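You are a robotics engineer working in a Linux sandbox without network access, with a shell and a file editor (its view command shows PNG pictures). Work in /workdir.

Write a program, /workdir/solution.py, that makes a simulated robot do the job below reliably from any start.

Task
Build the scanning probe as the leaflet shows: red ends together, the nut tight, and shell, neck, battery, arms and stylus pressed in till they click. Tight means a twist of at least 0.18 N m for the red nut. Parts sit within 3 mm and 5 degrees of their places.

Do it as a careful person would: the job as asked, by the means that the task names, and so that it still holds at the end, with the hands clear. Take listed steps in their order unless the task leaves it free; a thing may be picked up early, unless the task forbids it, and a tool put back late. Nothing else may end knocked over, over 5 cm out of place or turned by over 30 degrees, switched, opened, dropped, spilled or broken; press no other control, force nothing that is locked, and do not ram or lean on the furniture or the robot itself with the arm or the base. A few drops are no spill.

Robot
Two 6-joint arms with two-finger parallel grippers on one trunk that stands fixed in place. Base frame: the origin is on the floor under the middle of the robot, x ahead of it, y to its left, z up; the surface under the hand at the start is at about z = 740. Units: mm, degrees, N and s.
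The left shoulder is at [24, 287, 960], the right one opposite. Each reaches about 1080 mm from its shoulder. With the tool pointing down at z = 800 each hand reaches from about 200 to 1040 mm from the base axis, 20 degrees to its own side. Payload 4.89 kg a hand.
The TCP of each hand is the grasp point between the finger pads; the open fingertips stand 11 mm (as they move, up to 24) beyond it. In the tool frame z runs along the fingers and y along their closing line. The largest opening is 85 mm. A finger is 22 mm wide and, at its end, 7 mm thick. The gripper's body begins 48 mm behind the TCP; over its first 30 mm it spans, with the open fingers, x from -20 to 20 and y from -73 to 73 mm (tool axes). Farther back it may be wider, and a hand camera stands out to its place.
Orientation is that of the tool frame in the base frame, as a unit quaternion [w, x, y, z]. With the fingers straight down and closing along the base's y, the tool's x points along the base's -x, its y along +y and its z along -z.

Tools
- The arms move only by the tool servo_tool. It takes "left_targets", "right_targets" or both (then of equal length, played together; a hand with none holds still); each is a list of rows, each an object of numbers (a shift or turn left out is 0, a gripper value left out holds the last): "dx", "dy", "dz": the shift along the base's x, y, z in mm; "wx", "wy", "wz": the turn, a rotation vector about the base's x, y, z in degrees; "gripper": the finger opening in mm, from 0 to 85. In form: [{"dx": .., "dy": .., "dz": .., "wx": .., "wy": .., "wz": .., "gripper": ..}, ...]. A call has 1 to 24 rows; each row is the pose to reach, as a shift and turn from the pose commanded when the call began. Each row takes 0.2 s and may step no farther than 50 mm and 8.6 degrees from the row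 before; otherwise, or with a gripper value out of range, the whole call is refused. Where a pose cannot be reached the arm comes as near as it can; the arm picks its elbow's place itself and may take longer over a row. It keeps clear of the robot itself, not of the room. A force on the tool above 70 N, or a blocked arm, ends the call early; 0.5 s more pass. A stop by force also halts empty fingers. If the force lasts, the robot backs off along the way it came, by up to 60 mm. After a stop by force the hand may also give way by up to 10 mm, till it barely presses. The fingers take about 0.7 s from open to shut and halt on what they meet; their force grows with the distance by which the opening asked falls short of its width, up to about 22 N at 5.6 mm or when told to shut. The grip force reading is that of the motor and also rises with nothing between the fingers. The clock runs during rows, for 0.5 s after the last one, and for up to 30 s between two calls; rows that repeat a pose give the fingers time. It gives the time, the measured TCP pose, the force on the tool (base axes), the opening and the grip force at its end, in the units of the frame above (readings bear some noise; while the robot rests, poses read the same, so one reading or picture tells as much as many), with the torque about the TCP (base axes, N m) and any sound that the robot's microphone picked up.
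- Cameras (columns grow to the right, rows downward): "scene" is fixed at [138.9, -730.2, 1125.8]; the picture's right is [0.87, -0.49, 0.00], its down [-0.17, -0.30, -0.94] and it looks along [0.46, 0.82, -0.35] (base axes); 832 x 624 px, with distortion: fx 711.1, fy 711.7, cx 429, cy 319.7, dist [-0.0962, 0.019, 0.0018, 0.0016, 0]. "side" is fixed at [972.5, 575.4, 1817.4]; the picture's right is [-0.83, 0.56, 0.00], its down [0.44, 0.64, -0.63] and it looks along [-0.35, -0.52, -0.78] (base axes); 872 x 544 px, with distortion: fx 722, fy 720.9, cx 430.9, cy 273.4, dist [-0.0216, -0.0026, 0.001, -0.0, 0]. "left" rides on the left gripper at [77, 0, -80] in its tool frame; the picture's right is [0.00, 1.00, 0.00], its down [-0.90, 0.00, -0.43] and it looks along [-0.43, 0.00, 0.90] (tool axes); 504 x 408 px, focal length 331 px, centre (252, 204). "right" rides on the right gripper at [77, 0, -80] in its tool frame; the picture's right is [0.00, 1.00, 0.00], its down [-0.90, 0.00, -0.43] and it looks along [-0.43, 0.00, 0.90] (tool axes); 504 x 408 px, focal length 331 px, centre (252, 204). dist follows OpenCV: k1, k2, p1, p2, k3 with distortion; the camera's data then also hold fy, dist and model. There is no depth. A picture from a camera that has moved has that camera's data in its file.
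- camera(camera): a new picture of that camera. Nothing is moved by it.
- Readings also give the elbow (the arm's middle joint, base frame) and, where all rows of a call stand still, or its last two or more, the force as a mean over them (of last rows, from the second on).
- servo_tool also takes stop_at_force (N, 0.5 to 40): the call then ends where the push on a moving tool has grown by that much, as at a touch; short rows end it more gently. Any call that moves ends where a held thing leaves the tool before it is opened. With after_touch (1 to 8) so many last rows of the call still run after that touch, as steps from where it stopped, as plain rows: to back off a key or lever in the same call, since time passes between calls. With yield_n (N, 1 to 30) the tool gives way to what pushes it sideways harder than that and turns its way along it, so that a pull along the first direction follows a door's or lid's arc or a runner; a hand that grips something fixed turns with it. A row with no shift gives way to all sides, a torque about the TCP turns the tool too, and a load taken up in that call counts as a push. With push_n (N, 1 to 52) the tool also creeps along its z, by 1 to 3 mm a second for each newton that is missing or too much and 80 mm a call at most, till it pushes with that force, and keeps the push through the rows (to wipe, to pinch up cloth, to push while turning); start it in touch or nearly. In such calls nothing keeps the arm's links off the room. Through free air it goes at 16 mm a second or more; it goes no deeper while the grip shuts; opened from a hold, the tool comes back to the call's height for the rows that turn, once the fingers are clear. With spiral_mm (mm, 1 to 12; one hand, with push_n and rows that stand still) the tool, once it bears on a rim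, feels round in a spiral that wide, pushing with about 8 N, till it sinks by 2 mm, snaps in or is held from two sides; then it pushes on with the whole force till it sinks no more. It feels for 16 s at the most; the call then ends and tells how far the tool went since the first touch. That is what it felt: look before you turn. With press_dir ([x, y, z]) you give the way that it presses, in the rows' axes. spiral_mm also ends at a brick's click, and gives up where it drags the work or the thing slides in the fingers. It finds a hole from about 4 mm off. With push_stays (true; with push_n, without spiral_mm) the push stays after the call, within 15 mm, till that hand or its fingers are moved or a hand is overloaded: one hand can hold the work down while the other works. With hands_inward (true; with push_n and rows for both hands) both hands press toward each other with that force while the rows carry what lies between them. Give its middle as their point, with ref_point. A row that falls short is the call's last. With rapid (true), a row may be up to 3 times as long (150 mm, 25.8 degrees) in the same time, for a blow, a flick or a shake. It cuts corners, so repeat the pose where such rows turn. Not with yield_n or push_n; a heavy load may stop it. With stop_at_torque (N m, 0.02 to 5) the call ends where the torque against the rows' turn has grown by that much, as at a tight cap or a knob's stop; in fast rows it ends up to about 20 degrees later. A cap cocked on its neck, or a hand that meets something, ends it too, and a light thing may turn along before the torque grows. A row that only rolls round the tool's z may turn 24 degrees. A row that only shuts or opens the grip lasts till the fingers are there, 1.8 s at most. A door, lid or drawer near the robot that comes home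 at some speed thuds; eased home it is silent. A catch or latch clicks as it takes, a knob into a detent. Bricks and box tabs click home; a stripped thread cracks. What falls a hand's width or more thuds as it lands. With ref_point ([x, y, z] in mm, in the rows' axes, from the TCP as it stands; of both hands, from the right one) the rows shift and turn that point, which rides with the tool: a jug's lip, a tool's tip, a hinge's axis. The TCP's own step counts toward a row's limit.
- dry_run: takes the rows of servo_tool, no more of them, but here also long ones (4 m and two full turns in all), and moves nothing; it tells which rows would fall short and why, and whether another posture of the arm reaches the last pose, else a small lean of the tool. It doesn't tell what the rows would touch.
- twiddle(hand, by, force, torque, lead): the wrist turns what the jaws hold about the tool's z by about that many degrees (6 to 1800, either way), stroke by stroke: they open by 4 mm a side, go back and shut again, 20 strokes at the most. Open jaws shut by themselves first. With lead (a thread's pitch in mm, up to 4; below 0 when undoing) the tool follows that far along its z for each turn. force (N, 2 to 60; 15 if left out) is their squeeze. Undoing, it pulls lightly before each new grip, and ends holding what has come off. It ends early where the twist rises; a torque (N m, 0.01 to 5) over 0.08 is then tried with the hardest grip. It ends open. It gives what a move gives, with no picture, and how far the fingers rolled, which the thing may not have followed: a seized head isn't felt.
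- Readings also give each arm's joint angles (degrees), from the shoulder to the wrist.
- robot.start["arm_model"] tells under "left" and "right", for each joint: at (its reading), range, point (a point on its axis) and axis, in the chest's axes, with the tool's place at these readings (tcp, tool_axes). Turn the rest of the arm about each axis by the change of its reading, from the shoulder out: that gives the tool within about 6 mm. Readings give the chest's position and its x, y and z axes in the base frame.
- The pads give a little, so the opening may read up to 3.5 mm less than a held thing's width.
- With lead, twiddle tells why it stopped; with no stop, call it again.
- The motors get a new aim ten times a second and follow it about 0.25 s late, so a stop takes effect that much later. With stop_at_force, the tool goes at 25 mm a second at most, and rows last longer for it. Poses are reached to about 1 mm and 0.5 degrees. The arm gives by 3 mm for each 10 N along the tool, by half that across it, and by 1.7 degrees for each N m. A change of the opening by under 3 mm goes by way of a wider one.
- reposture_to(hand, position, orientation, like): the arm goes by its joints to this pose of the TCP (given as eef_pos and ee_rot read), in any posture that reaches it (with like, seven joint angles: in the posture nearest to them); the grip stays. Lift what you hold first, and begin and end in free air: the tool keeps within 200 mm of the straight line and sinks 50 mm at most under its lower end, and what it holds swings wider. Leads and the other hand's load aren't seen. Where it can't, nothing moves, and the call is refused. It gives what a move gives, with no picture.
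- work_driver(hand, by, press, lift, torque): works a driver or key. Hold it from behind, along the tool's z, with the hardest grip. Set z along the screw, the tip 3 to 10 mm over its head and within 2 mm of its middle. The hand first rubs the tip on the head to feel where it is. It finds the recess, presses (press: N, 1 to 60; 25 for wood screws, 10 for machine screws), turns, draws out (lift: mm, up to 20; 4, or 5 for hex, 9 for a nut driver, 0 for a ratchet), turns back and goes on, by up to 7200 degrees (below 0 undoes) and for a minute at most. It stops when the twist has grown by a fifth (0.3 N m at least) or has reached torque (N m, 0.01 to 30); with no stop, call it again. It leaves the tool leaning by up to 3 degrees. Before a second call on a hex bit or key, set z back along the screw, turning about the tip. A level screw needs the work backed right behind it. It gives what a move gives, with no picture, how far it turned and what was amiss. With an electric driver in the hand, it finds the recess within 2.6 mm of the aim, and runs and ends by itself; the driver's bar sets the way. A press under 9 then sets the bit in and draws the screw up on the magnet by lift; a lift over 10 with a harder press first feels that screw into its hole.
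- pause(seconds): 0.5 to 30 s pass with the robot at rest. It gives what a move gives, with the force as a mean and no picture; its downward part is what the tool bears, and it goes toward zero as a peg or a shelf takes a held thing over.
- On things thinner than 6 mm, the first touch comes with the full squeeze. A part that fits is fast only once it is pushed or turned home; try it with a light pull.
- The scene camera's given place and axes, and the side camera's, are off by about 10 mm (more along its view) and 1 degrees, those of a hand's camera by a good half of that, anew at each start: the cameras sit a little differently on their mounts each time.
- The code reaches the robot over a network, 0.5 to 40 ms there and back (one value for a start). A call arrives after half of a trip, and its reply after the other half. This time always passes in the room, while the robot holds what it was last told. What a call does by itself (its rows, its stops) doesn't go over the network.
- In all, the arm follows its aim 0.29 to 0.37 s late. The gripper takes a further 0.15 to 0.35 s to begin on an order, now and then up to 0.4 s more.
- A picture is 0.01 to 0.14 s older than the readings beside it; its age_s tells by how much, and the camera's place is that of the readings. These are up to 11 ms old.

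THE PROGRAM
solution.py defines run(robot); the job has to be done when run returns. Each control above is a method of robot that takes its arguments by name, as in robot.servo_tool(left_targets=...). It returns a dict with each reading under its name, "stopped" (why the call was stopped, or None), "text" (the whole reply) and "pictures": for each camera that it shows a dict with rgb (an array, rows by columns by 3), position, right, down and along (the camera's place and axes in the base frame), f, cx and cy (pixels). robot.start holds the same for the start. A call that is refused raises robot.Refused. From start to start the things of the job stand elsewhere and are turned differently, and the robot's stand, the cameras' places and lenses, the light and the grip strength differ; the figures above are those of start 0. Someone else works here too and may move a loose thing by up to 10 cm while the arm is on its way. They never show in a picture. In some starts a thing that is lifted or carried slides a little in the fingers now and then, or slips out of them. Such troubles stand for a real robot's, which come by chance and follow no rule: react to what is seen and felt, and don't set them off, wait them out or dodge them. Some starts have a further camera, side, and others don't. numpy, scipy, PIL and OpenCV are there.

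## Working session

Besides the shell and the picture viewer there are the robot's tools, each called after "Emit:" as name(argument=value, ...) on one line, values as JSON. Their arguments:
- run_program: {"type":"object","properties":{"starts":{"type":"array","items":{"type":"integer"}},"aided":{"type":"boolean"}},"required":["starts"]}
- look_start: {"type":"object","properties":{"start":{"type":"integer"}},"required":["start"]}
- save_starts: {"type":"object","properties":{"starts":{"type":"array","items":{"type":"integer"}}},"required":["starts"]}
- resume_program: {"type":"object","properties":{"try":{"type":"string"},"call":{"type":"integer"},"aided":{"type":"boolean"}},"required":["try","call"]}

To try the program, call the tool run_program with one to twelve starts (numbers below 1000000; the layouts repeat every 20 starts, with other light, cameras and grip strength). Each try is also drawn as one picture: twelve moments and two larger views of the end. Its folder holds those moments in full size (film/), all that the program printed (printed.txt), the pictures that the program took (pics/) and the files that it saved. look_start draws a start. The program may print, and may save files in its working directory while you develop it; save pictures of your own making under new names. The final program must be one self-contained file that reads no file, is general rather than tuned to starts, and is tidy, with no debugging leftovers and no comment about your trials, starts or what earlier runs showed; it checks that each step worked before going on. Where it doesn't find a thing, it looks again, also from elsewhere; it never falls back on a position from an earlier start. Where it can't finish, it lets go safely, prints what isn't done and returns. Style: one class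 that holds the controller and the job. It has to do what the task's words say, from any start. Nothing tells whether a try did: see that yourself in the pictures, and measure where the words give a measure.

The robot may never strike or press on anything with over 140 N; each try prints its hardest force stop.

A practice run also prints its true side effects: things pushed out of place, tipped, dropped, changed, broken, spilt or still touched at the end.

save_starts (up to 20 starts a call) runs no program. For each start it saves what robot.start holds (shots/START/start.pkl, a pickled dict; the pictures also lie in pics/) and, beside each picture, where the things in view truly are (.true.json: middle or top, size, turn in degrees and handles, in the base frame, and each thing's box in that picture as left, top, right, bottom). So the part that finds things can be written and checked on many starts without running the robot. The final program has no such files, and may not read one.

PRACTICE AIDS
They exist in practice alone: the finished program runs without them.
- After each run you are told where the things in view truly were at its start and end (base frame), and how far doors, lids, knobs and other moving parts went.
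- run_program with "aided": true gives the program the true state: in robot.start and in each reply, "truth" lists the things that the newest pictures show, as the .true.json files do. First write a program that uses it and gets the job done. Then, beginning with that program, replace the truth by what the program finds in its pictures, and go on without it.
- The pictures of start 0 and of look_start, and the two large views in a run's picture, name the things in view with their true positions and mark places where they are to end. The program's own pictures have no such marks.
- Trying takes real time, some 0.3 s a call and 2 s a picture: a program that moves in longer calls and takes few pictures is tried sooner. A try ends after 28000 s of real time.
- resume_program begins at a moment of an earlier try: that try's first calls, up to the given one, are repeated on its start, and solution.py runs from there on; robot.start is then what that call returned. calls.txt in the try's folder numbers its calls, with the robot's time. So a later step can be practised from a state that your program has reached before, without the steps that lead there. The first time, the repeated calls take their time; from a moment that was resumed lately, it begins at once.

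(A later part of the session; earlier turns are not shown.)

View /workdir/runs/024_start153/film.png

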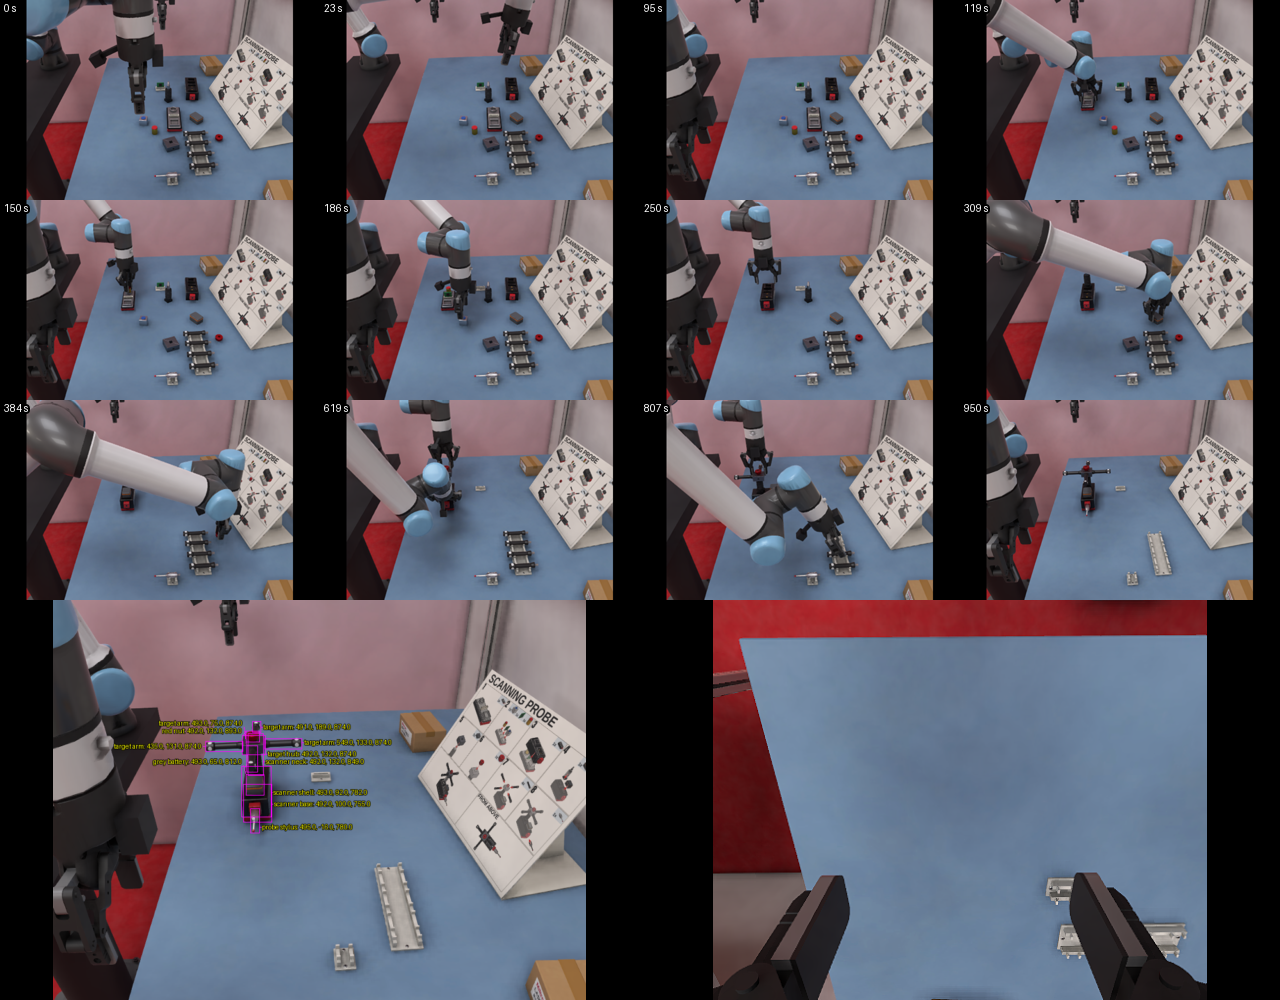

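Emit:
run_program(starts=[5010,5011,5012,5013], aided=true)

```text
start 5010: the program ran to its end; ended at 2308 s after 1087 calls; force stops 0; side effects: none; picture: runs/025_start5010/film.png
truly, at the start (base frame, mm): scanner base middle [652.0, 155.0, 755.0], turned 21.0 degrees; laser module middle [528.0, 172.0, 755.0], turned -77.0 degrees; camera module middle [537.0, -150.0, 755.0], turned -146.0 degrees; circuit board middle [540.0, 252.0, 759.0], turned -90.0 degrees; target hub middle [604.0, -16.0, 751.0], turned -36.0 degrees; scanner shell middle [714.0, 5.0, 765.0], turned 93.0 degrees; scanner neck middle [437.0, -77.0, 790.0], turned 43.0 degrees; grey battery middle [489.0, 55.0, 753.0], turned 121.0 degrees; red nut middle [469.0, -359.0, 748.0], turned 166.0 degrees; probe stylus middle [534.0, -286.0, 764.0], turned -90.0 degrees; target arm middle [652.0, -105.0, 763.0], turned -90.0 degrees; target arm middle [652.0, -155.0, 763.0], turned -90.0 degrees; target arm middle [652.0, -206.0, 763.0], turned -90.0 degrees; target arm middle [652.0, -256.0, 763.0], turned -90.0 degrees; battery carton middle [830.0, 430.0, 770.0], turned -84.0 degrees; scanner leaflet middle [909.0, 25.0, 873.0], turned -86.0 degrees
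truly, at the end (base frame, mm): scanner base middle [418.0, 198.0, 755.0], turned -90.0 degrees; laser module middle [418.0, 241.0, 776.0], turned -74.0 degrees; camera module middle [418.0, 156.0, 776.0], turned -90.0 degrees; circuit board middle [417.0, 198.0, 777.0], turned 90.0 degrees; target hub middle [417.0, 229.0, 874.0], turned -90.0 degrees; scanner shell middle [418.0, 190.0, 782.0], turned -90.0 degrees; scanner neck middle [418.0, 230.0, 849.0], turned 90.0 degrees; grey battery middle [418.0, 163.0, 812.0], turned -90.0 degrees; red nut middle [418.0, 230.0, 893.0], turned -156.0 degrees; probe stylus middle [460.0, 157.0, 748.0], turned 169.0 degrees; target arm middle [475.0, 229.0, 874.0], turned 90.0 degrees; target arm middle [418.0, 287.0, 874.0], turned 180.0 degrees; target arm middle [360.0, 229.0, 874.0], turned -90.0 degrees; target arm middle [417.0, 172.0, 874.0], turned 0.0 degrees
Mishap: the base has slipped.
Mishap: the board has slipped.
Mishap: the camera has slipped.
Mishap: the neck has slipped.
Mishap: the hub has slipped.
Mishap: the arm has slipped.
Mishap: the arm has slipped.
Mishap: the stylus has slipped.
Mishap: the stylus has slipped.
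Mishap: the stylus sits askew in the fingers.
FAILED Timeout()
t 2307.6 real 2779 built 13 {'snap': 10, 'pop': 3, 'thud': 3} twist -0.1

start 5011: the program ran to its end; ended at 1567 s after 737 calls; force stops 0; side effects: none; picture: runs/025_start5011/film.png
truly, at the start (base frame, mm): scanner base middle [444.0, 26.0, 755.0], turned 45.0 degrees; laser module middle [692.0, 81.0, 755.0], turned 73.0 degrees; camera module middle [551.0, 101.0, 755.0], turned -76.0 degrees; circuit board middle [540.0, 252.0, 759.0], turned -90.0 degrees; target hub middle [555.0, 16.0, 751.0], turned 0.0 degrees; scanner shell middle [666.0, 310.0, 765.0], turned 30.0 degrees; grey battery middle [635.0, 74.0, 753.0], turned -72.0 degrees; red nut middle [736.0, -5.0, 748.0], turned 11.0 degrees; target arm middle [652.0, -105.0, 763.0], turned -90.0 degrees; target arm middle [652.0, -155.0, 763.0], turned -90.0 degrees; target arm middle [652.0, -206.0, 763.0], turned -90.0 degrees; target arm middle [652.0, -256.0, 763.0], turned -90.0 degrees; module carton middle [850.0, -420.0, 770.0], turned -95.0 degrees; battery carton middle [830.0, 430.0, 770.0], turned -84.0 degrees; scanner leaflet middle [912.0, 9.0, 873.0], turned -92.0 degrees
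truly, at the end (base frame, mm): scanner base middle [420.0, 94.0, 755.0], turned -89.0 degrees; laser module middle [419.0, 137.0, 776.0], turned 46.0 degrees; camera module middle [422.0, 53.0, 776.0], turned -179.0 degrees; circuit board middle [420.0, 95.0, 776.0], turned -89.0 degrees; target hub middle [420.0, 126.0, 874.0], turned 90.0 degrees; scanner shell middle [420.0, 86.0, 782.0], turned -89.0 degrees; scanner neck middle [420.0, 126.0, 849.0], turned -89.0 degrees; grey battery middle [421.0, 59.0, 812.0], turned -89.0 degrees; red nut middle [420.0, 126.0, 893.0], turned -13.0 degrees; probe stylus middle [422.0, -22.0, 780.0], turned 1.0 degrees; target arm middle [477.0, 126.0, 874.0], turned 90.0 degrees; target arm middle [420.0, 184.0, 874.0], turned -180.0 degrees; target arm middle [362.0, 126.0, 874.0], turned -90.0 degrees; target arm middle [420.0, 69.0, 874.0], turned 0.0 degrees
Mishap: the board has slipped.
Mishap: the arm has slipped.
Mishap: the arm has slipped.
Mishap: the stylus has slipped.
Mishap: the stylus has slipped.
Mishap: the left hand was stopped: stopped in row 5 (right hand): the held thing left the tool; the commanded pose is now the measured one.
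The probe is built.
t 1567.0 real 2066 built 14 {'snap': 9, 'pop': 1} twist -0.6

start 5012: the program ran to its end; ended at 2147 s after 1028 calls; force stops 1, the hardest at 70 N; side effects: none; picture: runs/025_start5012/film.png
truly, at the start (base frame, mm): scanner base middle [651.0, 115.0, 755.0], turned -99.0 degrees; laser module middle [516.0, 122.0, 755.0], turned -96.0 degrees; camera module middle [457.0, 412.0, 755.0], turned 64.0 degrees; circuit board middle [590.0, 352.0, 759.0], turned -90.0 degrees; target hub middle [467.0, -165.0, 751.0], turned 94.0 degrees; scanner shell middle [702.0, 337.0, 765.0], turned 99.0 degrees; scanner neck middle [794.0, 249.0, 790.0], turned 46.0 degrees; grey battery middle [387.0, 192.0, 753.0], turned 178.0 degrees; red nut middle [538.0, 210.0, 748.0], turned 62.0 degrees; probe stylus middle [584.0, -186.0, 764.0], turned -90.0 degrees; target arm middle [702.0, -5.0, 763.0], turned -90.0 degrees; target arm middle [702.0, -55.0, 763.0], turned -90.0 degrees; target arm middle [702.0, -106.0, 763.0], turned -90.0 degrees; target arm middle [702.0, -156.0, 763.0], turned -90.0 degrees
truly, at the end (base frame, mm): scanner base middle [630.0, 165.0, 755.0], turned -89.0 degrees; laser module middle [629.0, 208.0, 776.0], turned 150.0 degrees; camera module middle [631.0, 123.0, 776.0], turned 1.0 degrees; circuit board middle [630.0, 165.0, 777.0], turned -89.0 degrees; target hub middle [630.0, 197.0, 874.0], turned -180.0 degrees; scanner shell middle [630.0, 157.0, 782.0], turned -90.0 degrees; scanner neck middle [630.0, 197.0, 849.0], turned 91.0 degrees; grey battery middle [630.0, 130.0, 812.0], turned -90.0 degrees; red nut middle [630.0, 197.0, 893.0], turned 51.0 degrees; probe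 stylus middle [631.0, 49.0, 780.0], turned 0.0 degrees; target arm middle [630.0, 139.0, 874.0], turned -180.0 degrees; target arm middle [687.0, 197.0, 874.0], turned -90.0 degrees; target arm middle [572.0, 196.0, 874.0], turned -90.0 degrees; target arm middle [629.0, 254.0, 874.0], turned -180.0 degrees
Mishap: the base has slipped.
Mishap: the laser has slipped.
Mishap: the laser has slipped.
Mishap: the laser has slipped.
Mishap: the shell has slipped.
Mishap: the hub has slipped.
Mishap: the nut has slipped.
Mishap: the arm has slipped.
Mishap: the arm has slipped.
Mishap: the left hand was stopped: stopped in row 6 (left hand): the force on the tool passed its limit at 70 N (the readings are from after the stop); the commanded pose is now the measured one.
The probe is built.
t 2146.7 real 2502 built 14 {'thud': 1, 'pop': 1, 'snap': 9} twist 0.0

start 5013: the program ran to its end; ended at 1449 s after 712 calls; force stops 0; side effects: none; picture: runs/025_start5013/film.png
truly, at the start (base frame, mm): scanner base middle [682.0, -49.0, 755.0], turned -93.0 degrees; laser module middle [603.0, -119.0, 755.0], turned -67.0 degrees; camera module middle [560.0, -59.0, 755.0], turned 170.0 degrees; circuit board middle [640.0, 202.0, 759.0], turned -90.0 degrees; target hub middle [658.0, -192.0, 751.0], turned -163.0 degrees; scanner shell middle [785.0, 153.0, 765.0], turned -95.0 degrees; scanner neck middle [671.0, 94.0, 790.0], turned -148.0 degrees; grey battery middle [773.0, -55.0, 753.0], turned -56.0 degrees; red nut middle [836.0, -172.0, 748.0], turned -129.0 degrees; probe stylus middle [634.0, -336.0, 764.0], turned -90.0 degrees; target arm middle [752.0, -155.0, 763.0], turned -90.0 degrees; target arm middle [752.0, -205.0,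 763.0], turned -90.0 degrees; target arm middle [752.0, -256.0, 763.0], turned -90.0 degrees; target arm middle [752.0, -306.0, 763.0], turned -90.0 degrees; module carton middle [950.0, -470.0, 770.0], turned -95.0 degrees
truly, at the end (base frame, mm): scanner base middle [490.0, 92.0, 755.0], turned -90.0 degrees; laser module middle [490.0, 135.0, 776.0], turned -66.0 degrees; camera module middle [491.0, 51.0, 776.0], turned -180.0 degrees; circuit board middle [490.0, 92.0, 777.0], turned -90.0 degrees; target hub middle [490.0, 124.0, 874.0], turned -180.0 degrees; scanner shell middle [490.0, 84.0, 782.0], turned -90.0 degrees; scanner neck middle [490.0, 124.0, 849.0], turned -90.0 degrees; grey battery middle [490.0, 57.0, 812.0], turned 90.0 degrees; red nut middle [490.0, 124.0, 893.0], turned -122.0 degrees; probe stylus middle [491.0, -23.0, 780.0], turned 0.0 degrees; target arm middle [548.0, 125.0, 874.0], turned 90.0 degrees; target arm middle [490.0, 182.0, 874.0], turned -180.0 degrees; target arm middle [433.0, 124.0, 874.0], turned -90.0 degrees; target arm middle [491.0, 67.0, 874.0], turned 0.0 degrees
Mishap: the base has slipped.
Mishap: the shell has slipped.
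Mishap: the battery has slipped.
Mishap: the arm has slipped.
Mishap: the arm has slipped.
Mishap: the stylus has slipped.
The probe is built.
t 1449.1 real 1860 built 14 {'snap': 8} twist -0.0
```

```bash
cd /workdir/dev; cp probe.py solution_v5a.py; cat brief.sh dr.sh; grep -n "passed its limit" ../runs/025_start5012/log.txt | cut -c1-260; n=$(grep -n "passed its limit" ../runs/025_start5012/log.txt | head -1 | cut -d: -f1); sed -n "$((n-30)),$((n+12))p" ../runs/025_start5012/log.txt | cut -c1-220
```

```text
#!/bin/sh
# brief.sh run from_time to_time : log without motion lines
awk -v a=$2 -v b=$3 '$1+0>=a && $1+0<=b' /workdir/runs/$1/log.txt | grep -v '^ *[0-9.]* *\. [lr] .*[0-9] $' | grep -v "> look_round\|> check_grip\|> free_place\|> find_work\|> proud\|< proud\|> mend\|> press\|> feel_in\|force=[0-9.]*$" | sed 's/  */ /g' | cut -c1-${4:-150}
#!/bin/sh
grep -E "TRIAL [a-z]|RESULT|make_out|rescue|DROP|TRUTH|take_stock|< take False|^ *[0-9.]+ +! (pick_up|look_for|set_down|put_aside|recover|withdraw|take)" /workdir/runs/$1/log.txt | awk -v a=${2:-100} -v b=${3:-9999} '$1+0>=a && $1+0<=b' | sed 's/  */ /g; s/\[ /[/g; s/ \]/]/g; s/\. / /g; s/target //; s/RuntimeError//' | cut -c1-140
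1696:1624.9      . l  [659.3 120.6 838.1] [ 0.4 35.4 27.1] n7 g85 err [ 0.   0.5 39.8] 0.5 F [-1.2  1.1  2.9] T [0.13, 0.07, 0.05] w 85.0  stopped in row 6 (left hand): the force on the tool passed its limit at 70 N (the readings are from after the stop); the 
1697:1624.9      ! approach RuntimeError('the left hand was stopped: stopped in row 6 (left hand): the force on the tool passed its limit at 70 N (the readings are from after the stop); the commanded pose is now the measured one')
1698:1624.9     ! pick_up RuntimeError('the left hand was stopped: stopped in row 6 (left hand): the force on the tool passed its limit at 70 N (the readings are from after the stop); the commanded pose is now the measured one')
1699:1624.9    ! install RuntimeError('the left hand was stopped: stopped in row 6 (left hand): the force on the tool passed its limit at 70 N (the readings are from after the stop); the commanded pose is now the measured one')
1587.9        fit 196 hub 4 0.00 [631.1 132.4 863.6] y-179.7 d [0. 0. 0.] [ 0.  0. -0.]
1589.5       . l  [630.6 215.7 844.6] [  0.3  -0.  -89.4] n4 g70 err [0.5 1.  0.6] 0.3 F [-1.   0.3  0. ] T [-0.01, 0.01, 0.01] w 70.4 
1592.3       . l  [629.5 214.8 804.5] [  0.3  -0.  -89.4] n11 gNone err [-0.6  0.1  0.5] 0.3 F [ 0.3 -0.2  0.2] T [0.0, 0.01, 0.0] w 70.4 force=6.0
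1594.3       . l  [629.8 214.8 804.9] [  0.3  -0.  -89.4] n1 g0 err [-0.3  0.1  0.9] 0.3 F [ 0.2 -0.1  0.1] T [-0.03, -0.01, -0.02] w 55.9 
1599.1     . l  [680.9 164.8 804.6] [   0.1   -0.5 -179.7] n21 gNone err [0.2 0.3 0.6] 0.8 F [0.9 0.1 2.3] T [0.0, 0.09, 0.37] w 55.9 
1600.3     . l  [680.4 164.7 803.3] [   0.1   -0.3 -180.2] n1 g67.9 err [-0.3  0.2 -0.7] 0.4 F [ 0.2 -0.2  1.1] T [-0.01, 0.01, -0.01] w 68.9 
1601.9     . l  [680.9 164.7 868.8] [   0.1   -0.3 -180.2] n5 gNone err [ 0.2  0.2 -0.2] 0.4 F [-0.2 -0.3  0.8] T [-0.01, 0.01, 0.01] w 68.9 
1601.9     > find_work left
1601.9      TRUTH target arm [598. 220. 874.] 1.0 tilt 90
1601.9      TRUTH target arm [541. 162. 874.] -89.0 tilt 90
1601.9      LOOK 197 left shell [639.0, 164.0, 782.0] 1.0 neck [599.0, 163.0, 849.0] -179.0 hub [599.0, 163.0, 874.0] -89.0 nut [599.0, 163.0, 893.0] 141.0
1601.9      fit 197 base 7 0.78 [631.1 164.1 740. ] y0.9 d [ 0.4 -0.7  0. ] [-0.  -0.   1.1]
1601.9      fit 197 hub 4 0.00 [598.8 163.6 863.6] y90.4 d [0. 0. 0.] [ 0.  0. -0.]
1601.9    > hold_work left 46 arm
1603.8     . l  [680.7 164.4 932.7] [   0.1   -0.3 -180.2] n5 gNone err [-0.1 -0.1 -0.3] 0.3 F [ 1.  -0.4  0.2] T [0.02, 0.02, 0.0] w 68.9 
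1607.4     . l  [598.1 185.3 950. ] [  0.1  -0.1 -89.7] n15 g85 err [-0.6 -0.3  0.1] 0.2 F [-0.2 -0.3  0.8] T [-0.03, 0.03, -0.01] w 85.2 
1607.4     > find_work left
1607.4      LOOK 198 left shell [639.0, 164.0, 782.0] 1.0 neck [599.0, 163.0, 849.0] -179.0 hub [599.0, 163.0, 874.0] -89.0 nut [599.0, 163.0, 893.0] 141.0
1607.4      fit 198 base 7 0.87 [630.9 164.  740. ] y1.2 d [-0.3 -0.1  0. ] [0.  0.  0.4]
1607.4      fit 198 hub 4 0.61 [598.8 163.6 863.6] y91.0 d [0.2 0.3 0. ] [ 0.  -0.   0.2]
1609.2     . l  [597.8 186.6 929.7] [  0.1  -0.1 -89.4] n4 g60 err [-0.6  1.  -0.2] 0.4 F [0.7 0.1 0.2] T [0.02, -0.02, 0.02] w 60.4 
1611.8     . l  [599.1 185.2 890. ] [  0.1  -0.1 -88.9] n10 gNone err [ 0.7 -0.4  0.1] 0.2 F [-0.2  0.3 -0.1] T [0.0, -0.02, 0.04] w 60.4 force=6.0
1613.7     . l  [598.5 185.1 889.8] [  0.1  -0.1 -88.9] n1 g0 err [ 0.1 -0.5 -0.1] 0.2 F [-0.6 -0.1  0.1] T [0.0, 0.01, 0.0] w 46.1 
1613.7    > pick_up arm
1613.7     plan arm right -153.4 [687.6 134.4 749.2] y26.8 [599.  152.1 874.6] y91.0
1615.0     . l  [598.5 185.1 889.8] [  0.1  -0.1 -88.9] n1 g58.1 err [ 0.1 -0.5 -0.1] 0.2 F [-0.1 -0.2  0.1] T [0.0, -0.02, 0.01] w 58.3 
1616.6     . l  [598.2 185.3 955.7] [  0.1  -0.1 -88.9] n5 gNone err [-0.2 -0.3  0.8] 0.2 F [ 0.5  0.4 -0.9] T [0.0, -0.03, -0.02] w 58.3 
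1616.6     rescue arm left -1381.1 [687.6 134.4 749.2] y26.8 up [-0. -0.  1.] -> [ 0. -0.  1.] at [649.  114.9 752.4] [35.  26.8] w 13 20
1616.6     > approach arm 0.1
1623.3      . l  [659.5 119.7 935.3] [-0.2 34.9 26.6] n23 g85 err [ 0.2 -0.4  0.3] 0.3 F [ 0.4  0.3 -0.6] T [-0.02, 0.0, -0.01] w 85.0 
1624.9      . l  [659.3 120.6 838.1] [ 0.4 35.4 27.1] n7 g85 err [ 0.   0.5 39.8] 0.5 F [-1.2  1.1  2.9] T [0.13, 0.07, 0.05] w 85.0  stopped in row 6 (left hand): the force on the tool passed its limit at 70 N (the read
1624.9      ! approach RuntimeError('the left hand was stopped: stopped in row 6 (left hand): the force on the tool passed its limit at 70 N (the readings are from after the stop); the commanded pose is now the measured 
1624.9     ! pick_up RuntimeError('the left hand was stopped: stopped in row 6 (left hand): the force on the tool passed its limit at 70 N (the readings are from after the stop); the commanded pose is now the measured on
1624.9    ! install RuntimeError('the left hand was stopped: stopped in row 6 (left hand): the force on the tool passed its limit at 70 N (the readings are from after the stop); the commanded pose is now the measured one
1624.9   > recover 
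1624.9   > take_stock
1624.9    > look_round left
1626.7     . l  [659.5 121.7 938.9] [ 0.4 35.5 27.1] n6 gNone err [0.2 1.1 1.3] 0.1 F [-0.4  0.4  0.3] T [-0.02, 0.02, -0.01] w 85.0 
1629.5     . l  [ 481.3  329.8 1050.2] [-0.4 14.  -0.1] n11 g85 err [ 1.3 -0.2  0.2] 0.4 F [0.2 0.2 0.4] T [0.01, 0.02, 0.03] w 85.0 
1629.5     LOOK 199 left shell [639.0, 164.0, 782.0] 1.0 neck [599.0, 163.0, 849.0] -179.0 hub [599.0, 163.0, 874.0] -89.0 nut [599.0, 163.0, 893.0] 141.0
1631.9     . l  [ 699.2  331.  1048.6] [ 0.1 14.1 -0. ] n9 g85 err [-0.8  1.  -1.4] 0.2 F [-1.   0.9  0.4] T [-0.02, -0.01, 0.02] w 85.0 
1631.9     LOOK 200 left shell [639.0, 164.0, 782.0] 1.0 neck [599.0, 163.0, 849.0] -179.0 hub [599.0, 163.0, 874.0] -89.0 nut [599.0, 163.0, 893.0] 141.0
1634.3     . l  [ 699.8  108.8 1049.7] [ 0.2 14.1 -0.1] n9 g85 err [-0.2 -1.2 -0.3] 0.3 F [-0.4  0.4  0.5] T [-0.04, 0.0, 0.0] w 85.0 
```

```bash
cd /workdir/dev; ./brief.sh 025_start5012 1380 1900 140 | grep -v "fit \|LOOK\|> hold_work\|> hold_shell\|> look_about" | head -90
```

```text
1388.0 make_out arm [ 641.4 -138.3] 0.43 [ 687.2 -138.3 761.1] y0.7 up [0.1 0. 1. ]
1388.0 > install arm
1388.0 > turn_work 180.0
1407.9 > pick_up arm
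1411.3 rescue arm right 267.1 [ 687.2 -138.3 761.1] y0.7 up [0.1 0. 1. ] -> [0. 0. 1.] at [ 633.8 -139. 751.8] [-0. 0.7] w 13 27
1411.3 > approach arm 0.1
1419.6 refind 180 arm 0.61 [ 686.8 -138.6 761.1] y0.7 d [-0.4 -0.2 0.1] [-0. -0. -0.1]
1419.6 < approach True
1419.6 > take arm 7
1426.0 < take True
1426.0 > set_down right
1436.3 . r [544.5 -61.8 766. ] [ 0.1 7.7 21.1] n7 gNone err [0.1 0.3 1.7] 0.4 F [-0.9 -0.3 5.5] T [0.0, 0.02, 0.01] w 14.1 force=6.0 stopped
1439.1 > look_for arm
1441.5 TRUTH target arm [550. -58. 749.] 111.0 tilt 90
1441.5 search arm 0.71 [591.9 -41.9 749.1] y20.9 up [-0. 0. 1.]
1456.8 make_out arm [548.5 -60.1] 0.66 [592.1 -41.9 749.1] y21.1 up [0. 0. 1.]
1456.8 plan arm right 31.3 [592.1 -41.9 749.1] y21.1 [661.5 154.2 874.6] y91.5
1456.8 > approach arm 0.25
1463.6 refind 185 arm 0.58 [591.1 -42.5 749.1] y21.0 d [-1.1 -0.2 -0. ] [-0. -0. -0.1]
1463.6 < approach True
1463.6 > take arm 3.5
1469.7 < take True
1480.4 TRUTH target arm [ 423. -481. 998.] 71.0 tilt 60
1492.8 > insert right arm
1494.6 TRUTH target arm [662. 83. 875.] -179.0 tilt 90
1498.1 . r [663.3 86.2 892.8] [ 0.1 -29.9 91.3] n6 gNone err [ 0.2 -1.1 0.5] 0.5 F [-1.1 -5.9 2.6] T [-0.02, 0.01, 0.07] w 13.8 force=6.0 st
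1505.7 . r [662.5 95.7 893.2] [ 0.1 -29.4 91.2] n3 gNone err [ 0.3 -2.6 -0.1] 0.4 F [ 0.7 -3.2 1.6] T [0.07, -0.01, -0.08] w 13.8 force=6.3 
1506.7 < press -0.48
1506.7 < insert True
1509.5 > sits right arm 3.5
1509.5 TRUTH target arm [662. 108. 874.] -179.0 tilt 90
1509.5 < sits True
1509.5 > install arm
1509.5 > turn_work 90.0
1536.1 TRUTH target arm [664. 26. 749.] 98.0 tilt 90
1536.1 TRUTH target arm [574. 132. 874.] 91.0 tilt 90
1545.8 > pick_up arm
1545.8 plan arm right 15.1 [ 746.9 -105. 763.4] y-0.0 [631.6 121.6 874.6] y90.8
1545.8 > approach arm 0.25
1549.6 refind 192 arm 0.18 [ 746.9 -105. 763.4] y-0.0 d [ 0. -0. 0.] [ 0. -0. 0.]
1549.6 < approach False
1549.6 plan arm right 15.2 [ 746.9 -155.3 763.4] y-0.0 [631.6 121.6 874.6] y90.8
1549.6 > approach arm 0.25
1551.5 refind 193 arm 0.49 [ 747.1 -155.1 763.4] y0.7 d [ 0.2 0.2 -0. ] [ 0. -0. 0.7]
1551.5 < approach True
1551.5 > take arm 3.5
1558.6 < take True
1565.2 > insert right arm
1567.0 TRUTH target arm [632. 51. 874.] 1.0 tilt 90
1572.7 . r [632.6 66.4 888.1] [ -0.1 -29.1 91.2] n7 gNone err [-0.1 -0.5 0.3] 0.4 F [-0.2 -2.1 -0.2] T [-0.08, 0.02, -0.06] w 14.2 force=6.7
1573.7 < press -1.32
1573.7 < insert True
1576.7 > sits right arm 3.5
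1576.7 TRUTH target arm [632. 76. 874.] 1.0 tilt 90
1576.7 < sits True
1576.7 > install arm
1576.7 > turn_work 1.4210854715202004e-14
1601.9 TRUTH target arm [598. 220. 874.] 1.0 tilt 90
1601.9 TRUTH target arm [541. 162. 874.] -89.0 tilt 90
1613.7 > pick_up arm
1613.7 plan arm right -153.4 [687.6 134.4 749.2] y26.8 [599. 152.1 874.6] y91.0
1616.6 rescue arm left -1381.1 [687.6 134.4 749.2] y26.8 up [-0. -0. 1.] -> [ 0. -0. 1.] at [649. 114.9 752.4] [35. 26.8] w 13 20
1616.6 > approach arm 0.1
1624.9 . l [659.3 120.6 838.1] [ 0.4 35.4 27.1] n7 g85 err [ 0. 0.5 39.8] 0.5 F [-1.2 1.1 2.9] T [0.13, 0.07, 0.05] w 85.0 stopped in row 6 
1624.9 ! approach RuntimeError('the left hand was stopped: stopped in row 6 (left hand): the force on the tool passed its limit at 70 N (the
1624.9 ! pick_up RuntimeError('the left hand was stopped: stopped in row 6 (left hand): the force on the tool passed its limit at 70 N (the 
1624.9 ! install RuntimeError('the left hand was stopped: stopped in row 6 (left hand): the force on the tool passed its limit at 70 N (the 
1624.9 > recover 
1624.9 > take_stock
1649.1 > look_for arm
1655.8 search arm 0.73 [709.1 32.3 749.1] y8.4 up [-0. 0. 1.]
1674.4 make_out arm [663.7 25. ] 0.73 [709.6 32.1 749.2] y8.1 up [-0. 0. 1.]
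1674.4 > look_for arm
1688.8 search arm 0.46 [ 717.3 -107.2 749.1] y-3.3 up [-0. -0. 1.]
1704.0 make_out arm [ 671.7 -104.5] 0.24 [ 721.2 -106.1 765.5] y-2.0 up [0.2 0. 1. ]
1726.8 make_out arm [ 701.4 -105. ] 0.23 [ 715.6 -108.2 776.1] y-5.6 up [ 0.5 -0. 0.9]
1743.5 search arm 0.37 [716.5 -91.9 749.1] y6.3 up [0. 0. 1.]
1757.5 search arm 0.37 [ 719.2 -101.1 749.1] y0.5 up [ 0. -0. 1.]
1773.0 search arm 0.39 [ 714.9 -123.2 749.1] y-14.3 up [-0. 0. 1.]
1788.2 search arm 0.23 [ 712.8 -113.5 749.1] y-8.5 up [-0. -0. 1.]
1808.6 make_out arm [700.4 -55.2] 0.28 [ 715. -108.2 777.2] y-3.8 up [0.4 0. 0.9]
1831.3 make_out arm [ 700.3 -155.7] 0.21 [ 717.4 -115.3 756.5] y-8.5 up [0.1 0. 1. ]
1831.3 > install arm
1831.3 > turn_work 1.4210854715202004e-14
1850.8 > pick_up arm
1853.6 rescue arm left 267.0 [ 715. -108.2 777.2] y-3.8 up [0.4 0. 0.9] -> [-0. -0. 1.] at [ 697.2 -107. 769.1] [-0. -3.8] w 18 32
1853.6 > approach arm 0.1
1859.8 refind 241 arm 0.41 [ 715.2 -108. 777.2] y-3.9 d [ 0.1 0.1 -0.1] [-0. -0. -0.1]
1859.8 < approach True
1859.8 > take arm 7
```

```bash
cd /workdir/dev; ./brief.sh 025_start5010 1850 2310 160 | grep -v "fit .* \(base\|hub\)\|LOOK\|> hold_work\|> hold_shell\|> look_about" | head -90; echo; ./brief.sh 025_start5011 1240 1570 160 | grep -v "fit .* \(base\|hub\)\|LOOK\|> hold_work\|> hold_shell\|> look_about" | head -70
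```

```text
1856.2 . r [388.3 122. 889.6] [ 0. -29.7 90.6] n8 gNone err [ 1.6 -12.4 0.6] 0.1 F [-0.1 0.5 0.6] T [0.04, -0.03, -0.07] w 13.8 force=5.2 stopped in row 3 (righ
1858.4 . r [387.8 132. 889.8] [ -0.1 -29.6 90.1] n8 gNone err [-0.4 -1.1 0.1] 0.5 F [ 2. -6.5 0.7] T [0.04, -0.01, -0.01] w 13.8 force=7.5 heard: snap stopped i
1859.4 < press -0.7
1859.4 < insert True
1862.8 > sits right arm 3.5
1862.8 TRUTH target arm [388. 142. 875.] 0.0 tilt 90
1862.8 fit 204 arm 1 0.58 [388. 187.7 874.6] y90.3 d [ 0.1 -0.1 -0.1] [-0. 0.1 -0. ]
1862.8 < sits True
1862.8 > install arm
1862.8 > turn_work -90.0
1891.2 TRUTH target arm [475. 230. 874.] 90.0 tilt 90
1891.2 TRUTH target arm [418. 287. 874.] -180.0 tilt 90
1891.2 TRUTH target arm [361. 229. 874.] -90.0 tilt 90
1906.7 > pick_up arm
1906.7 plan arm right 30.1 [ 697.8 -255.9 763.4] y-0.0 [418.2 217.8 874.7] y90.3
1906.7 > approach arm 0.25
1910.0 refind 208 arm 0.71 [ 697.4 -255.8 763.4] y0.1 d [-0.4 0.1 -0. ] [-0. 0. 0.1]
1910.0 < approach True
1910.0 > take arm 3.5
1916.9 < take True
1925.0 > insert right arm
1926.9 TRUTH target arm [419. 147. 873.] 1.0 tilt 90
1926.9 fit 209 arm 1 0.64 [418.5 192. 874.7] y90.3 d [-0. -0.3 0.9] [-0.1 -0.7 0.1]
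1930.9 . r [419.1 153. 887.4] [ -0.1 -29.3 90.3] n6 gNone err [ 0.7 -3.2 0.1] 0.3 F [-1. -1.3 0.1] T [0.03, 0.0, 0.03] w 13.8 force=6.0 stopped in row 5 (right 
1933.5 . r [417.4 152.2 886. ] [ 0.3 -29. 90.3] n6 gNone err [ 0. -4. -1.3] 0.3 F [ 0.5 -1.5 -0.3] T [-0.03, -0.02, 0.04] w 13.8 force=6.0 stopped in row 4 (rig
1938.8 . r [418. 163.4 888.2] [ -0.2 -29. 90.1] n8 gNone err [ 0.1 -2.9 0.1] 0.3 F [ 0.5 -6. -4.5] T [0.0, 0.02, -0.02] w 13.8 force=6.8 heard: snap stopped in 
1939.9 < press 0.69
1939.9 < insert True
1943.2 > sits right arm 3.5
1943.2 TRUTH target arm [418. 172. 874.] 0.0 tilt 90
1943.2 fit 210 arm 1 0.53 [418.2 217.5 874.4] y90.1 d [ 0.1 0. -0.2] [ 0. 0. -0.]
1943.2 < sits True
1943.2 > install stylus
1943.2 > turn_work -90.0
1943.2 > pick_up stylus
1943.2 plan stylus right 7.7 [ 574.2 -286. 764.2] y0.3 [418.9 121.9 780.3] y90.5
1943.2 > approach stylus 0.25
1949.3 refind 211 stylus 0.81 [ 573.2 -285.7 764.2] y0.0 d [-0.9 0.4 -0. ] [ 0. 0. -0.3]
1949.3 < approach True
1949.3 > take stylus 3.5
1956.3 < take True
1957.8 DROP stylus z 75
1964.2 ! install RuntimeError('the stylus has slipped')
1964.2 > recover 
1968.0 > take_stock
1976.6 TRUTH probe stylus [418. -44. 748.] 171.0 tilt 90
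1997.0 fit 219 stylus 1 0.17 [433.7 -14. 793.4] y80.3 d [-0.5 2. -0. ] [-0. -0. -2.7]
1997.0 fit 215 stylus 1 0.18 [431.2 -11.5 793.4] y80.7 d [ 1.7 4.7 -0. ] [-0. -0. -2.2]
1997.0 fit 216 stylus 1 0.35 [435.2 -15.4 793.4] y81.2 d [-1.7 0.2 0. ] [-0. -0. -1.7]
1997.0 > look_for stylus
1998.8 search stylus 0.70 [425.1 -5.6 748.4] y80.6 up [-0. 0. 1.]
2015.3 make_out stylus [420.8 -44.2] 0.70 [424.5 -5.2 748.5] y80.9 up [-0. 0. 1.]
2015.3 > install stylus
2015.3 > turn_work -90.0
2031.2 > pick_up stylus
2031.2 plan stylus right 7.5 [424.5 -5.2 748.5] y80.9 [419.2 122. 780.3] y90.5
2031.2 > approach stylus 0.25
2035.8 refind 225 stylus 0.75 [424.3 -5.8 748.5] y80.8 d [-0.7 0.2 -0. ] [-0. 0. -0.]
2035.8 < approach True
2035.8 > take stylus 3.5
2042.0 < take True
2045.1 > insert right stylus
2047.0 TRUTH probe stylus [420. 60. 780.] -179.0 tilt 90
2047.0 fit 226 stylus 1 0.82 [419.2 99.1 779.8] y90.6 d [-0.1 0. -0.1] [-0.1 0.1 0.2]
2050.8 . r [419.9 76.6 801.8] [ -0. -39.7 90.5] n6 gNone err [ 0.6 -3. -0.5] 0.2 F [-2.8 -5.8 1.7] T [0.01, -0.01, 0.02] w 16.1 force=6.0 stopped in row 6 (righ
2055.7 . r [418.7 84.9 802.3] [ 0.2 -39. 90.3] n6 gNone err [ 0.2 -2.2 0.1] 0.6 F [ 1.2 -7. 0.4] T [0.0, -0.02, 0.01] w 16.1 force=6.8 heard: snap stopped in ro
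2056.7 . r [419.2 81.4 802.4] [ 0.3 -39.1 90.3] n2 gNone err [ 0.2 -0.6 0. ] 0.1 F [-0.9 -0.2 -0.1] T [0.0, 0.04, 0.03] w 16.1 heard: pop
2056.7 < press 0.83
2061.4 ! press_anew RuntimeError('the stylus has slipped')
2061.4 ! insert RuntimeError('the stylus has slipped')
2061.4 ! install RuntimeError('the stylus has slipped')
2061.4 > recover 
2065.2 > take_stock
2073.9 TRUTH probe stylus [418. 79. 767.] -168.0 tilt 112
2094.3 fit 230 stylus 1 0.51 [419.2 113.5 780.2] y89.1 d [ 1.4 -0.9 0. ] [ 0. -0. -1.3]
2094.3 fit 227 stylus 1 0.05 [419. 112.2 780.2] y91.5 d [ 0.1 -0.7 0. ] [-0. 0. 1.]
2094.3 fit 234 stylus 1 0.71 [418.1 111.4 780.2] y89.9 d [-0.7 0.1 -0. ] [ 0. -0. -0.6]
2094.3 > look_for stylus
2100.8 search stylus 0.15 [417.3 60.3 748.4] y-99.2 up [0. 0. 1.]
2114.9 make_out stylus [421.4 98.9] 0.49 [418.6 115.3 779.9] y88.8 up [ 0.3 -0. 0.9]
2114.9 > install stylus
2114.9 > turn_work -90.0
2134.2 > pick_up stylus
2137.2 rescue stylus left 272.5 [418.6 115.3 779.9] y88.8 up [ 0.3 -0. 0.9] -> [ 0. -0. 1.] at [417.9 79. 766.7] [-20. 88.8] w 16 30
2137.2 > approach stylus 0.1
2148.1 TRUTH probe stylus [420. 88. 748.] 179.0 tilt 90
2148.1 refind 240 stylus 0.22 [417.4 118.9 779.9] y91.3 d [ 3.4 1.3 -1.1] [ 0.8 -0. 2.3]
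2148.1 < approach True
2148.1 > take stylus 7
2155.9 < take False

1257.7 make_out stylus [ 514.8 -259.8] 0.45 [ 544.1 -283.5 767.4] y8.4 up [0.3 0. 1. ]
1257.7 > install stylus
1257.7 > turn_work -90.0
1275.6 > pick_up stylus
1279.1 rescue stylus right 275.0 [ 544.1 -283.5 767.4] y8.4 up [0.3 0. 1. ] -> [-0. -0. 1.] at [ 507.2 -288.9 754.8] [-0. 8.4] w 16 30
1279.1 > approach stylus 0.1
1286.7 refind 135 stylus 0.60 [ 543.5 -283.7 767.4] y8.5 d [-0.6 -0.1 0.2] [ 0. -0. 0.1]
1286.7 < approach True
1286.7 > take stylus 7
1293.4 < take True
1293.4 > set_down right
1303.5 . r [ 480.8 -179.2 768. ] [-0.2 17.2 28.2] n7 gNone err [0. 0.1 2.8] 0.3 F [-0.6 -0.3 0.6] T [0.0, -0.02, 0.01] w 15.6 force=6.0 stopped in row 6 (right 
1306.3 > look_for stylus
1308.8 TRUTH probe stylus [ 476. -182. 748.] -62.0 tilt 90
1308.8 search stylus 0.63 [ 509.7 -164.5 748.4] y28.0 up [-0. 0. 1.]
1323.3 make_out stylus [ 475.4 -182.5] 0.65 [ 510.6 -163.6 748.4] y28.8 up [-0. 0. 1.]
1323.3 plan stylus right 9.4 [ 510.6 -163.6 748.4] y28.8 [420.9 18. 780.4] y90.6
1323.3 > approach stylus 0.25
1333.1 refind 140 stylus 0.71 [ 510.5 -164.5 748.4] y28.4 d [-0.6 -0.7 -0. ] [ 0. 0. -0.3]
1333.1 < approach True
1333.1 > take stylus 3.5
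1339.6 < take True
1350.2 TRUTH probe stylus [ 401. -480. 1005.] -46.0 tilt 51
1362.0 > insert right stylus
1363.8 TRUTH probe stylus [422. -45. 780.] 0.0 tilt 90
1363.8 fit 142 stylus 1 0.83 [421.7 -6.8 780.5] y90.7 d [ 0.5 -0. -0.5] [-0.1 0.5 0. ]
1369.3 . r [421.2 -17.6 802.3] [ 0. -39.8 90.7] n6 gNone err [-0.1 -2. -0. ] 0.1 F [-1. -6.7 0.6] T [0.01, -0.01, -0.05] w 15.7 force=6.5 heard: snap stopped in
1370.4 . r [421.1 -21.2 802.2] [ -0.1 -39.8 90.7] n2 gNone err [ 0.1 -0.9 -0.2] 0.1 F [ 1.1 -0.9 0.5] T [0.01, -0.01, 0.0] w 15.7 heard: pop
1370.4 < press 0.28
1374.3 ! press_anew RuntimeError('the stylus has slipped')
1374.3 ! insert RuntimeError('the stylus has slipped')
1374.3 ! install RuntimeError('the stylus has slipped')
1374.3 > recover 
1378.0 . l [419.7 149.7 951.8] [ 0.6 -0.1 -89.8] n5 gNone err [ 0.2 0.9 -3.5] 0.3 F [-0.8 0.1 -0.1] T [-0.01, 0.0, 0.01] w 58.3 stopped in row 5 (right hand): t
1378.0 ! recover RuntimeError('the left hand was stopped: stopped in row 5 (right hand): the held thing left the tool; the commanded pose is now the measured on
1378.0 > recover 
1378.0 > take_stock
1386.7 TRUTH circuit board [420. 95. 776.] -89.0 tilt 180
1386.7 TRUTH probe stylus [422. -25. 766.] -27.0 tilt 112
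1406.7 fit 146 stylus 1 0.27 [421.2 11.6 780.6] y90.9 d [2.2 0.4 0. ] [-0. -0. 0.2]
1406.7 fit 150 stylus 1 0.62 [420.6 9.6 780.6] y91.7 d [0.3 1. 0. ] [-0. -0. 1.]
1406.7 fit 143 stylus 1 0.00 [421.6 9.3 780.6] y90.7 d [-0. -0. -0.] [ 0. -0. 0.]
1406.7 > look_for stylus
1408.6 search stylus 0.43 [426.5 16.1 748.4] y87.8 up [-0. 0. 1.]
1425.2 make_out stylus [425.7 -23.1] 0.42 [422.4 10.7 783.2] y90.1 up [ 0.4 -0. 0.9]
1425.2 > install stylus
1425.2 > turn_work -90.0
1449.8 > pick_up stylus
1452.7 rescue stylus right 272.5 [422.4 10.7 783.2] y90.1 up [ 0.4 -0. 0.9] -> [-0. -0. 1.] at [422.5 -24.1 766.7] [-20. 90.1] w 16 30
1452.7 > approach stylus 0.1
1461.5 refind 156 stylus 0.62 [421.3 9.8 783.2] y91.7 d [-0.8 1.1 0.4] [0.6 0. 1.4]
1461.5 < approach True
1461.5 > take stylus 7
1469.0 < take True
1469.0 > set_down right
1482.0 . r [ 461.5 -118. 788.3] [ 0.2 4.6 50.1] n23 gNone err [ 0.4 0.8 13.7] 0.2 F [-0.5 -0.6 -0.3] T [0.0, 0.01, 0.01] w 15.5 force=6.0 stopped in row 21 (rig
1485.5 > look_for stylus
1488.4 TRUTH probe stylus [ 457. -122. 748.] -40.0 tilt 90
1488.4 search stylus 0.73 [482.3 -93.1 748.4] y50.0 up [0. 0. 1.]
1503.0 make_out stylus [ 457.3 -122.9] 0.74 [482.2 -91.9 748.4] y50.8 up [ 0. -0. 1.]
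1503.0 plan stylus right 9.4 [482.2 -91.9 748.4] y50.8 [420.7 18.4 780.3] y90.5
1503.0 > approach stylus 0.25
1514.0 refind 161 stylus 0.71 [482.5 -92.8 748.4] y50.6 d [-0.6 -0.7 -0. ] [ 0. 0. -0.2]
1514.0 < approach True
1514.0 > take stylus 3.5
1520.9 < take True
1543.2 > insert right stylus
1545.0 fit 163 stylus 1 0.83 [422.7 -6.3 780.1] y90.8 d [ 0.5 0. -0.5] [ 0. 0.3 -0.1]
1550.9 . r [422.2 -17.9 802.7] [ 0.3 -39.5 91. ] n7 gNone err [ 0.1 -2.5 0.2] 0.5 F [-2.1 -6.4 0.9] T [-0.01, 0.0, 0.02] w 15.6 force=6.9 heard: snap stopped in
1551.9 < press 0.48
```

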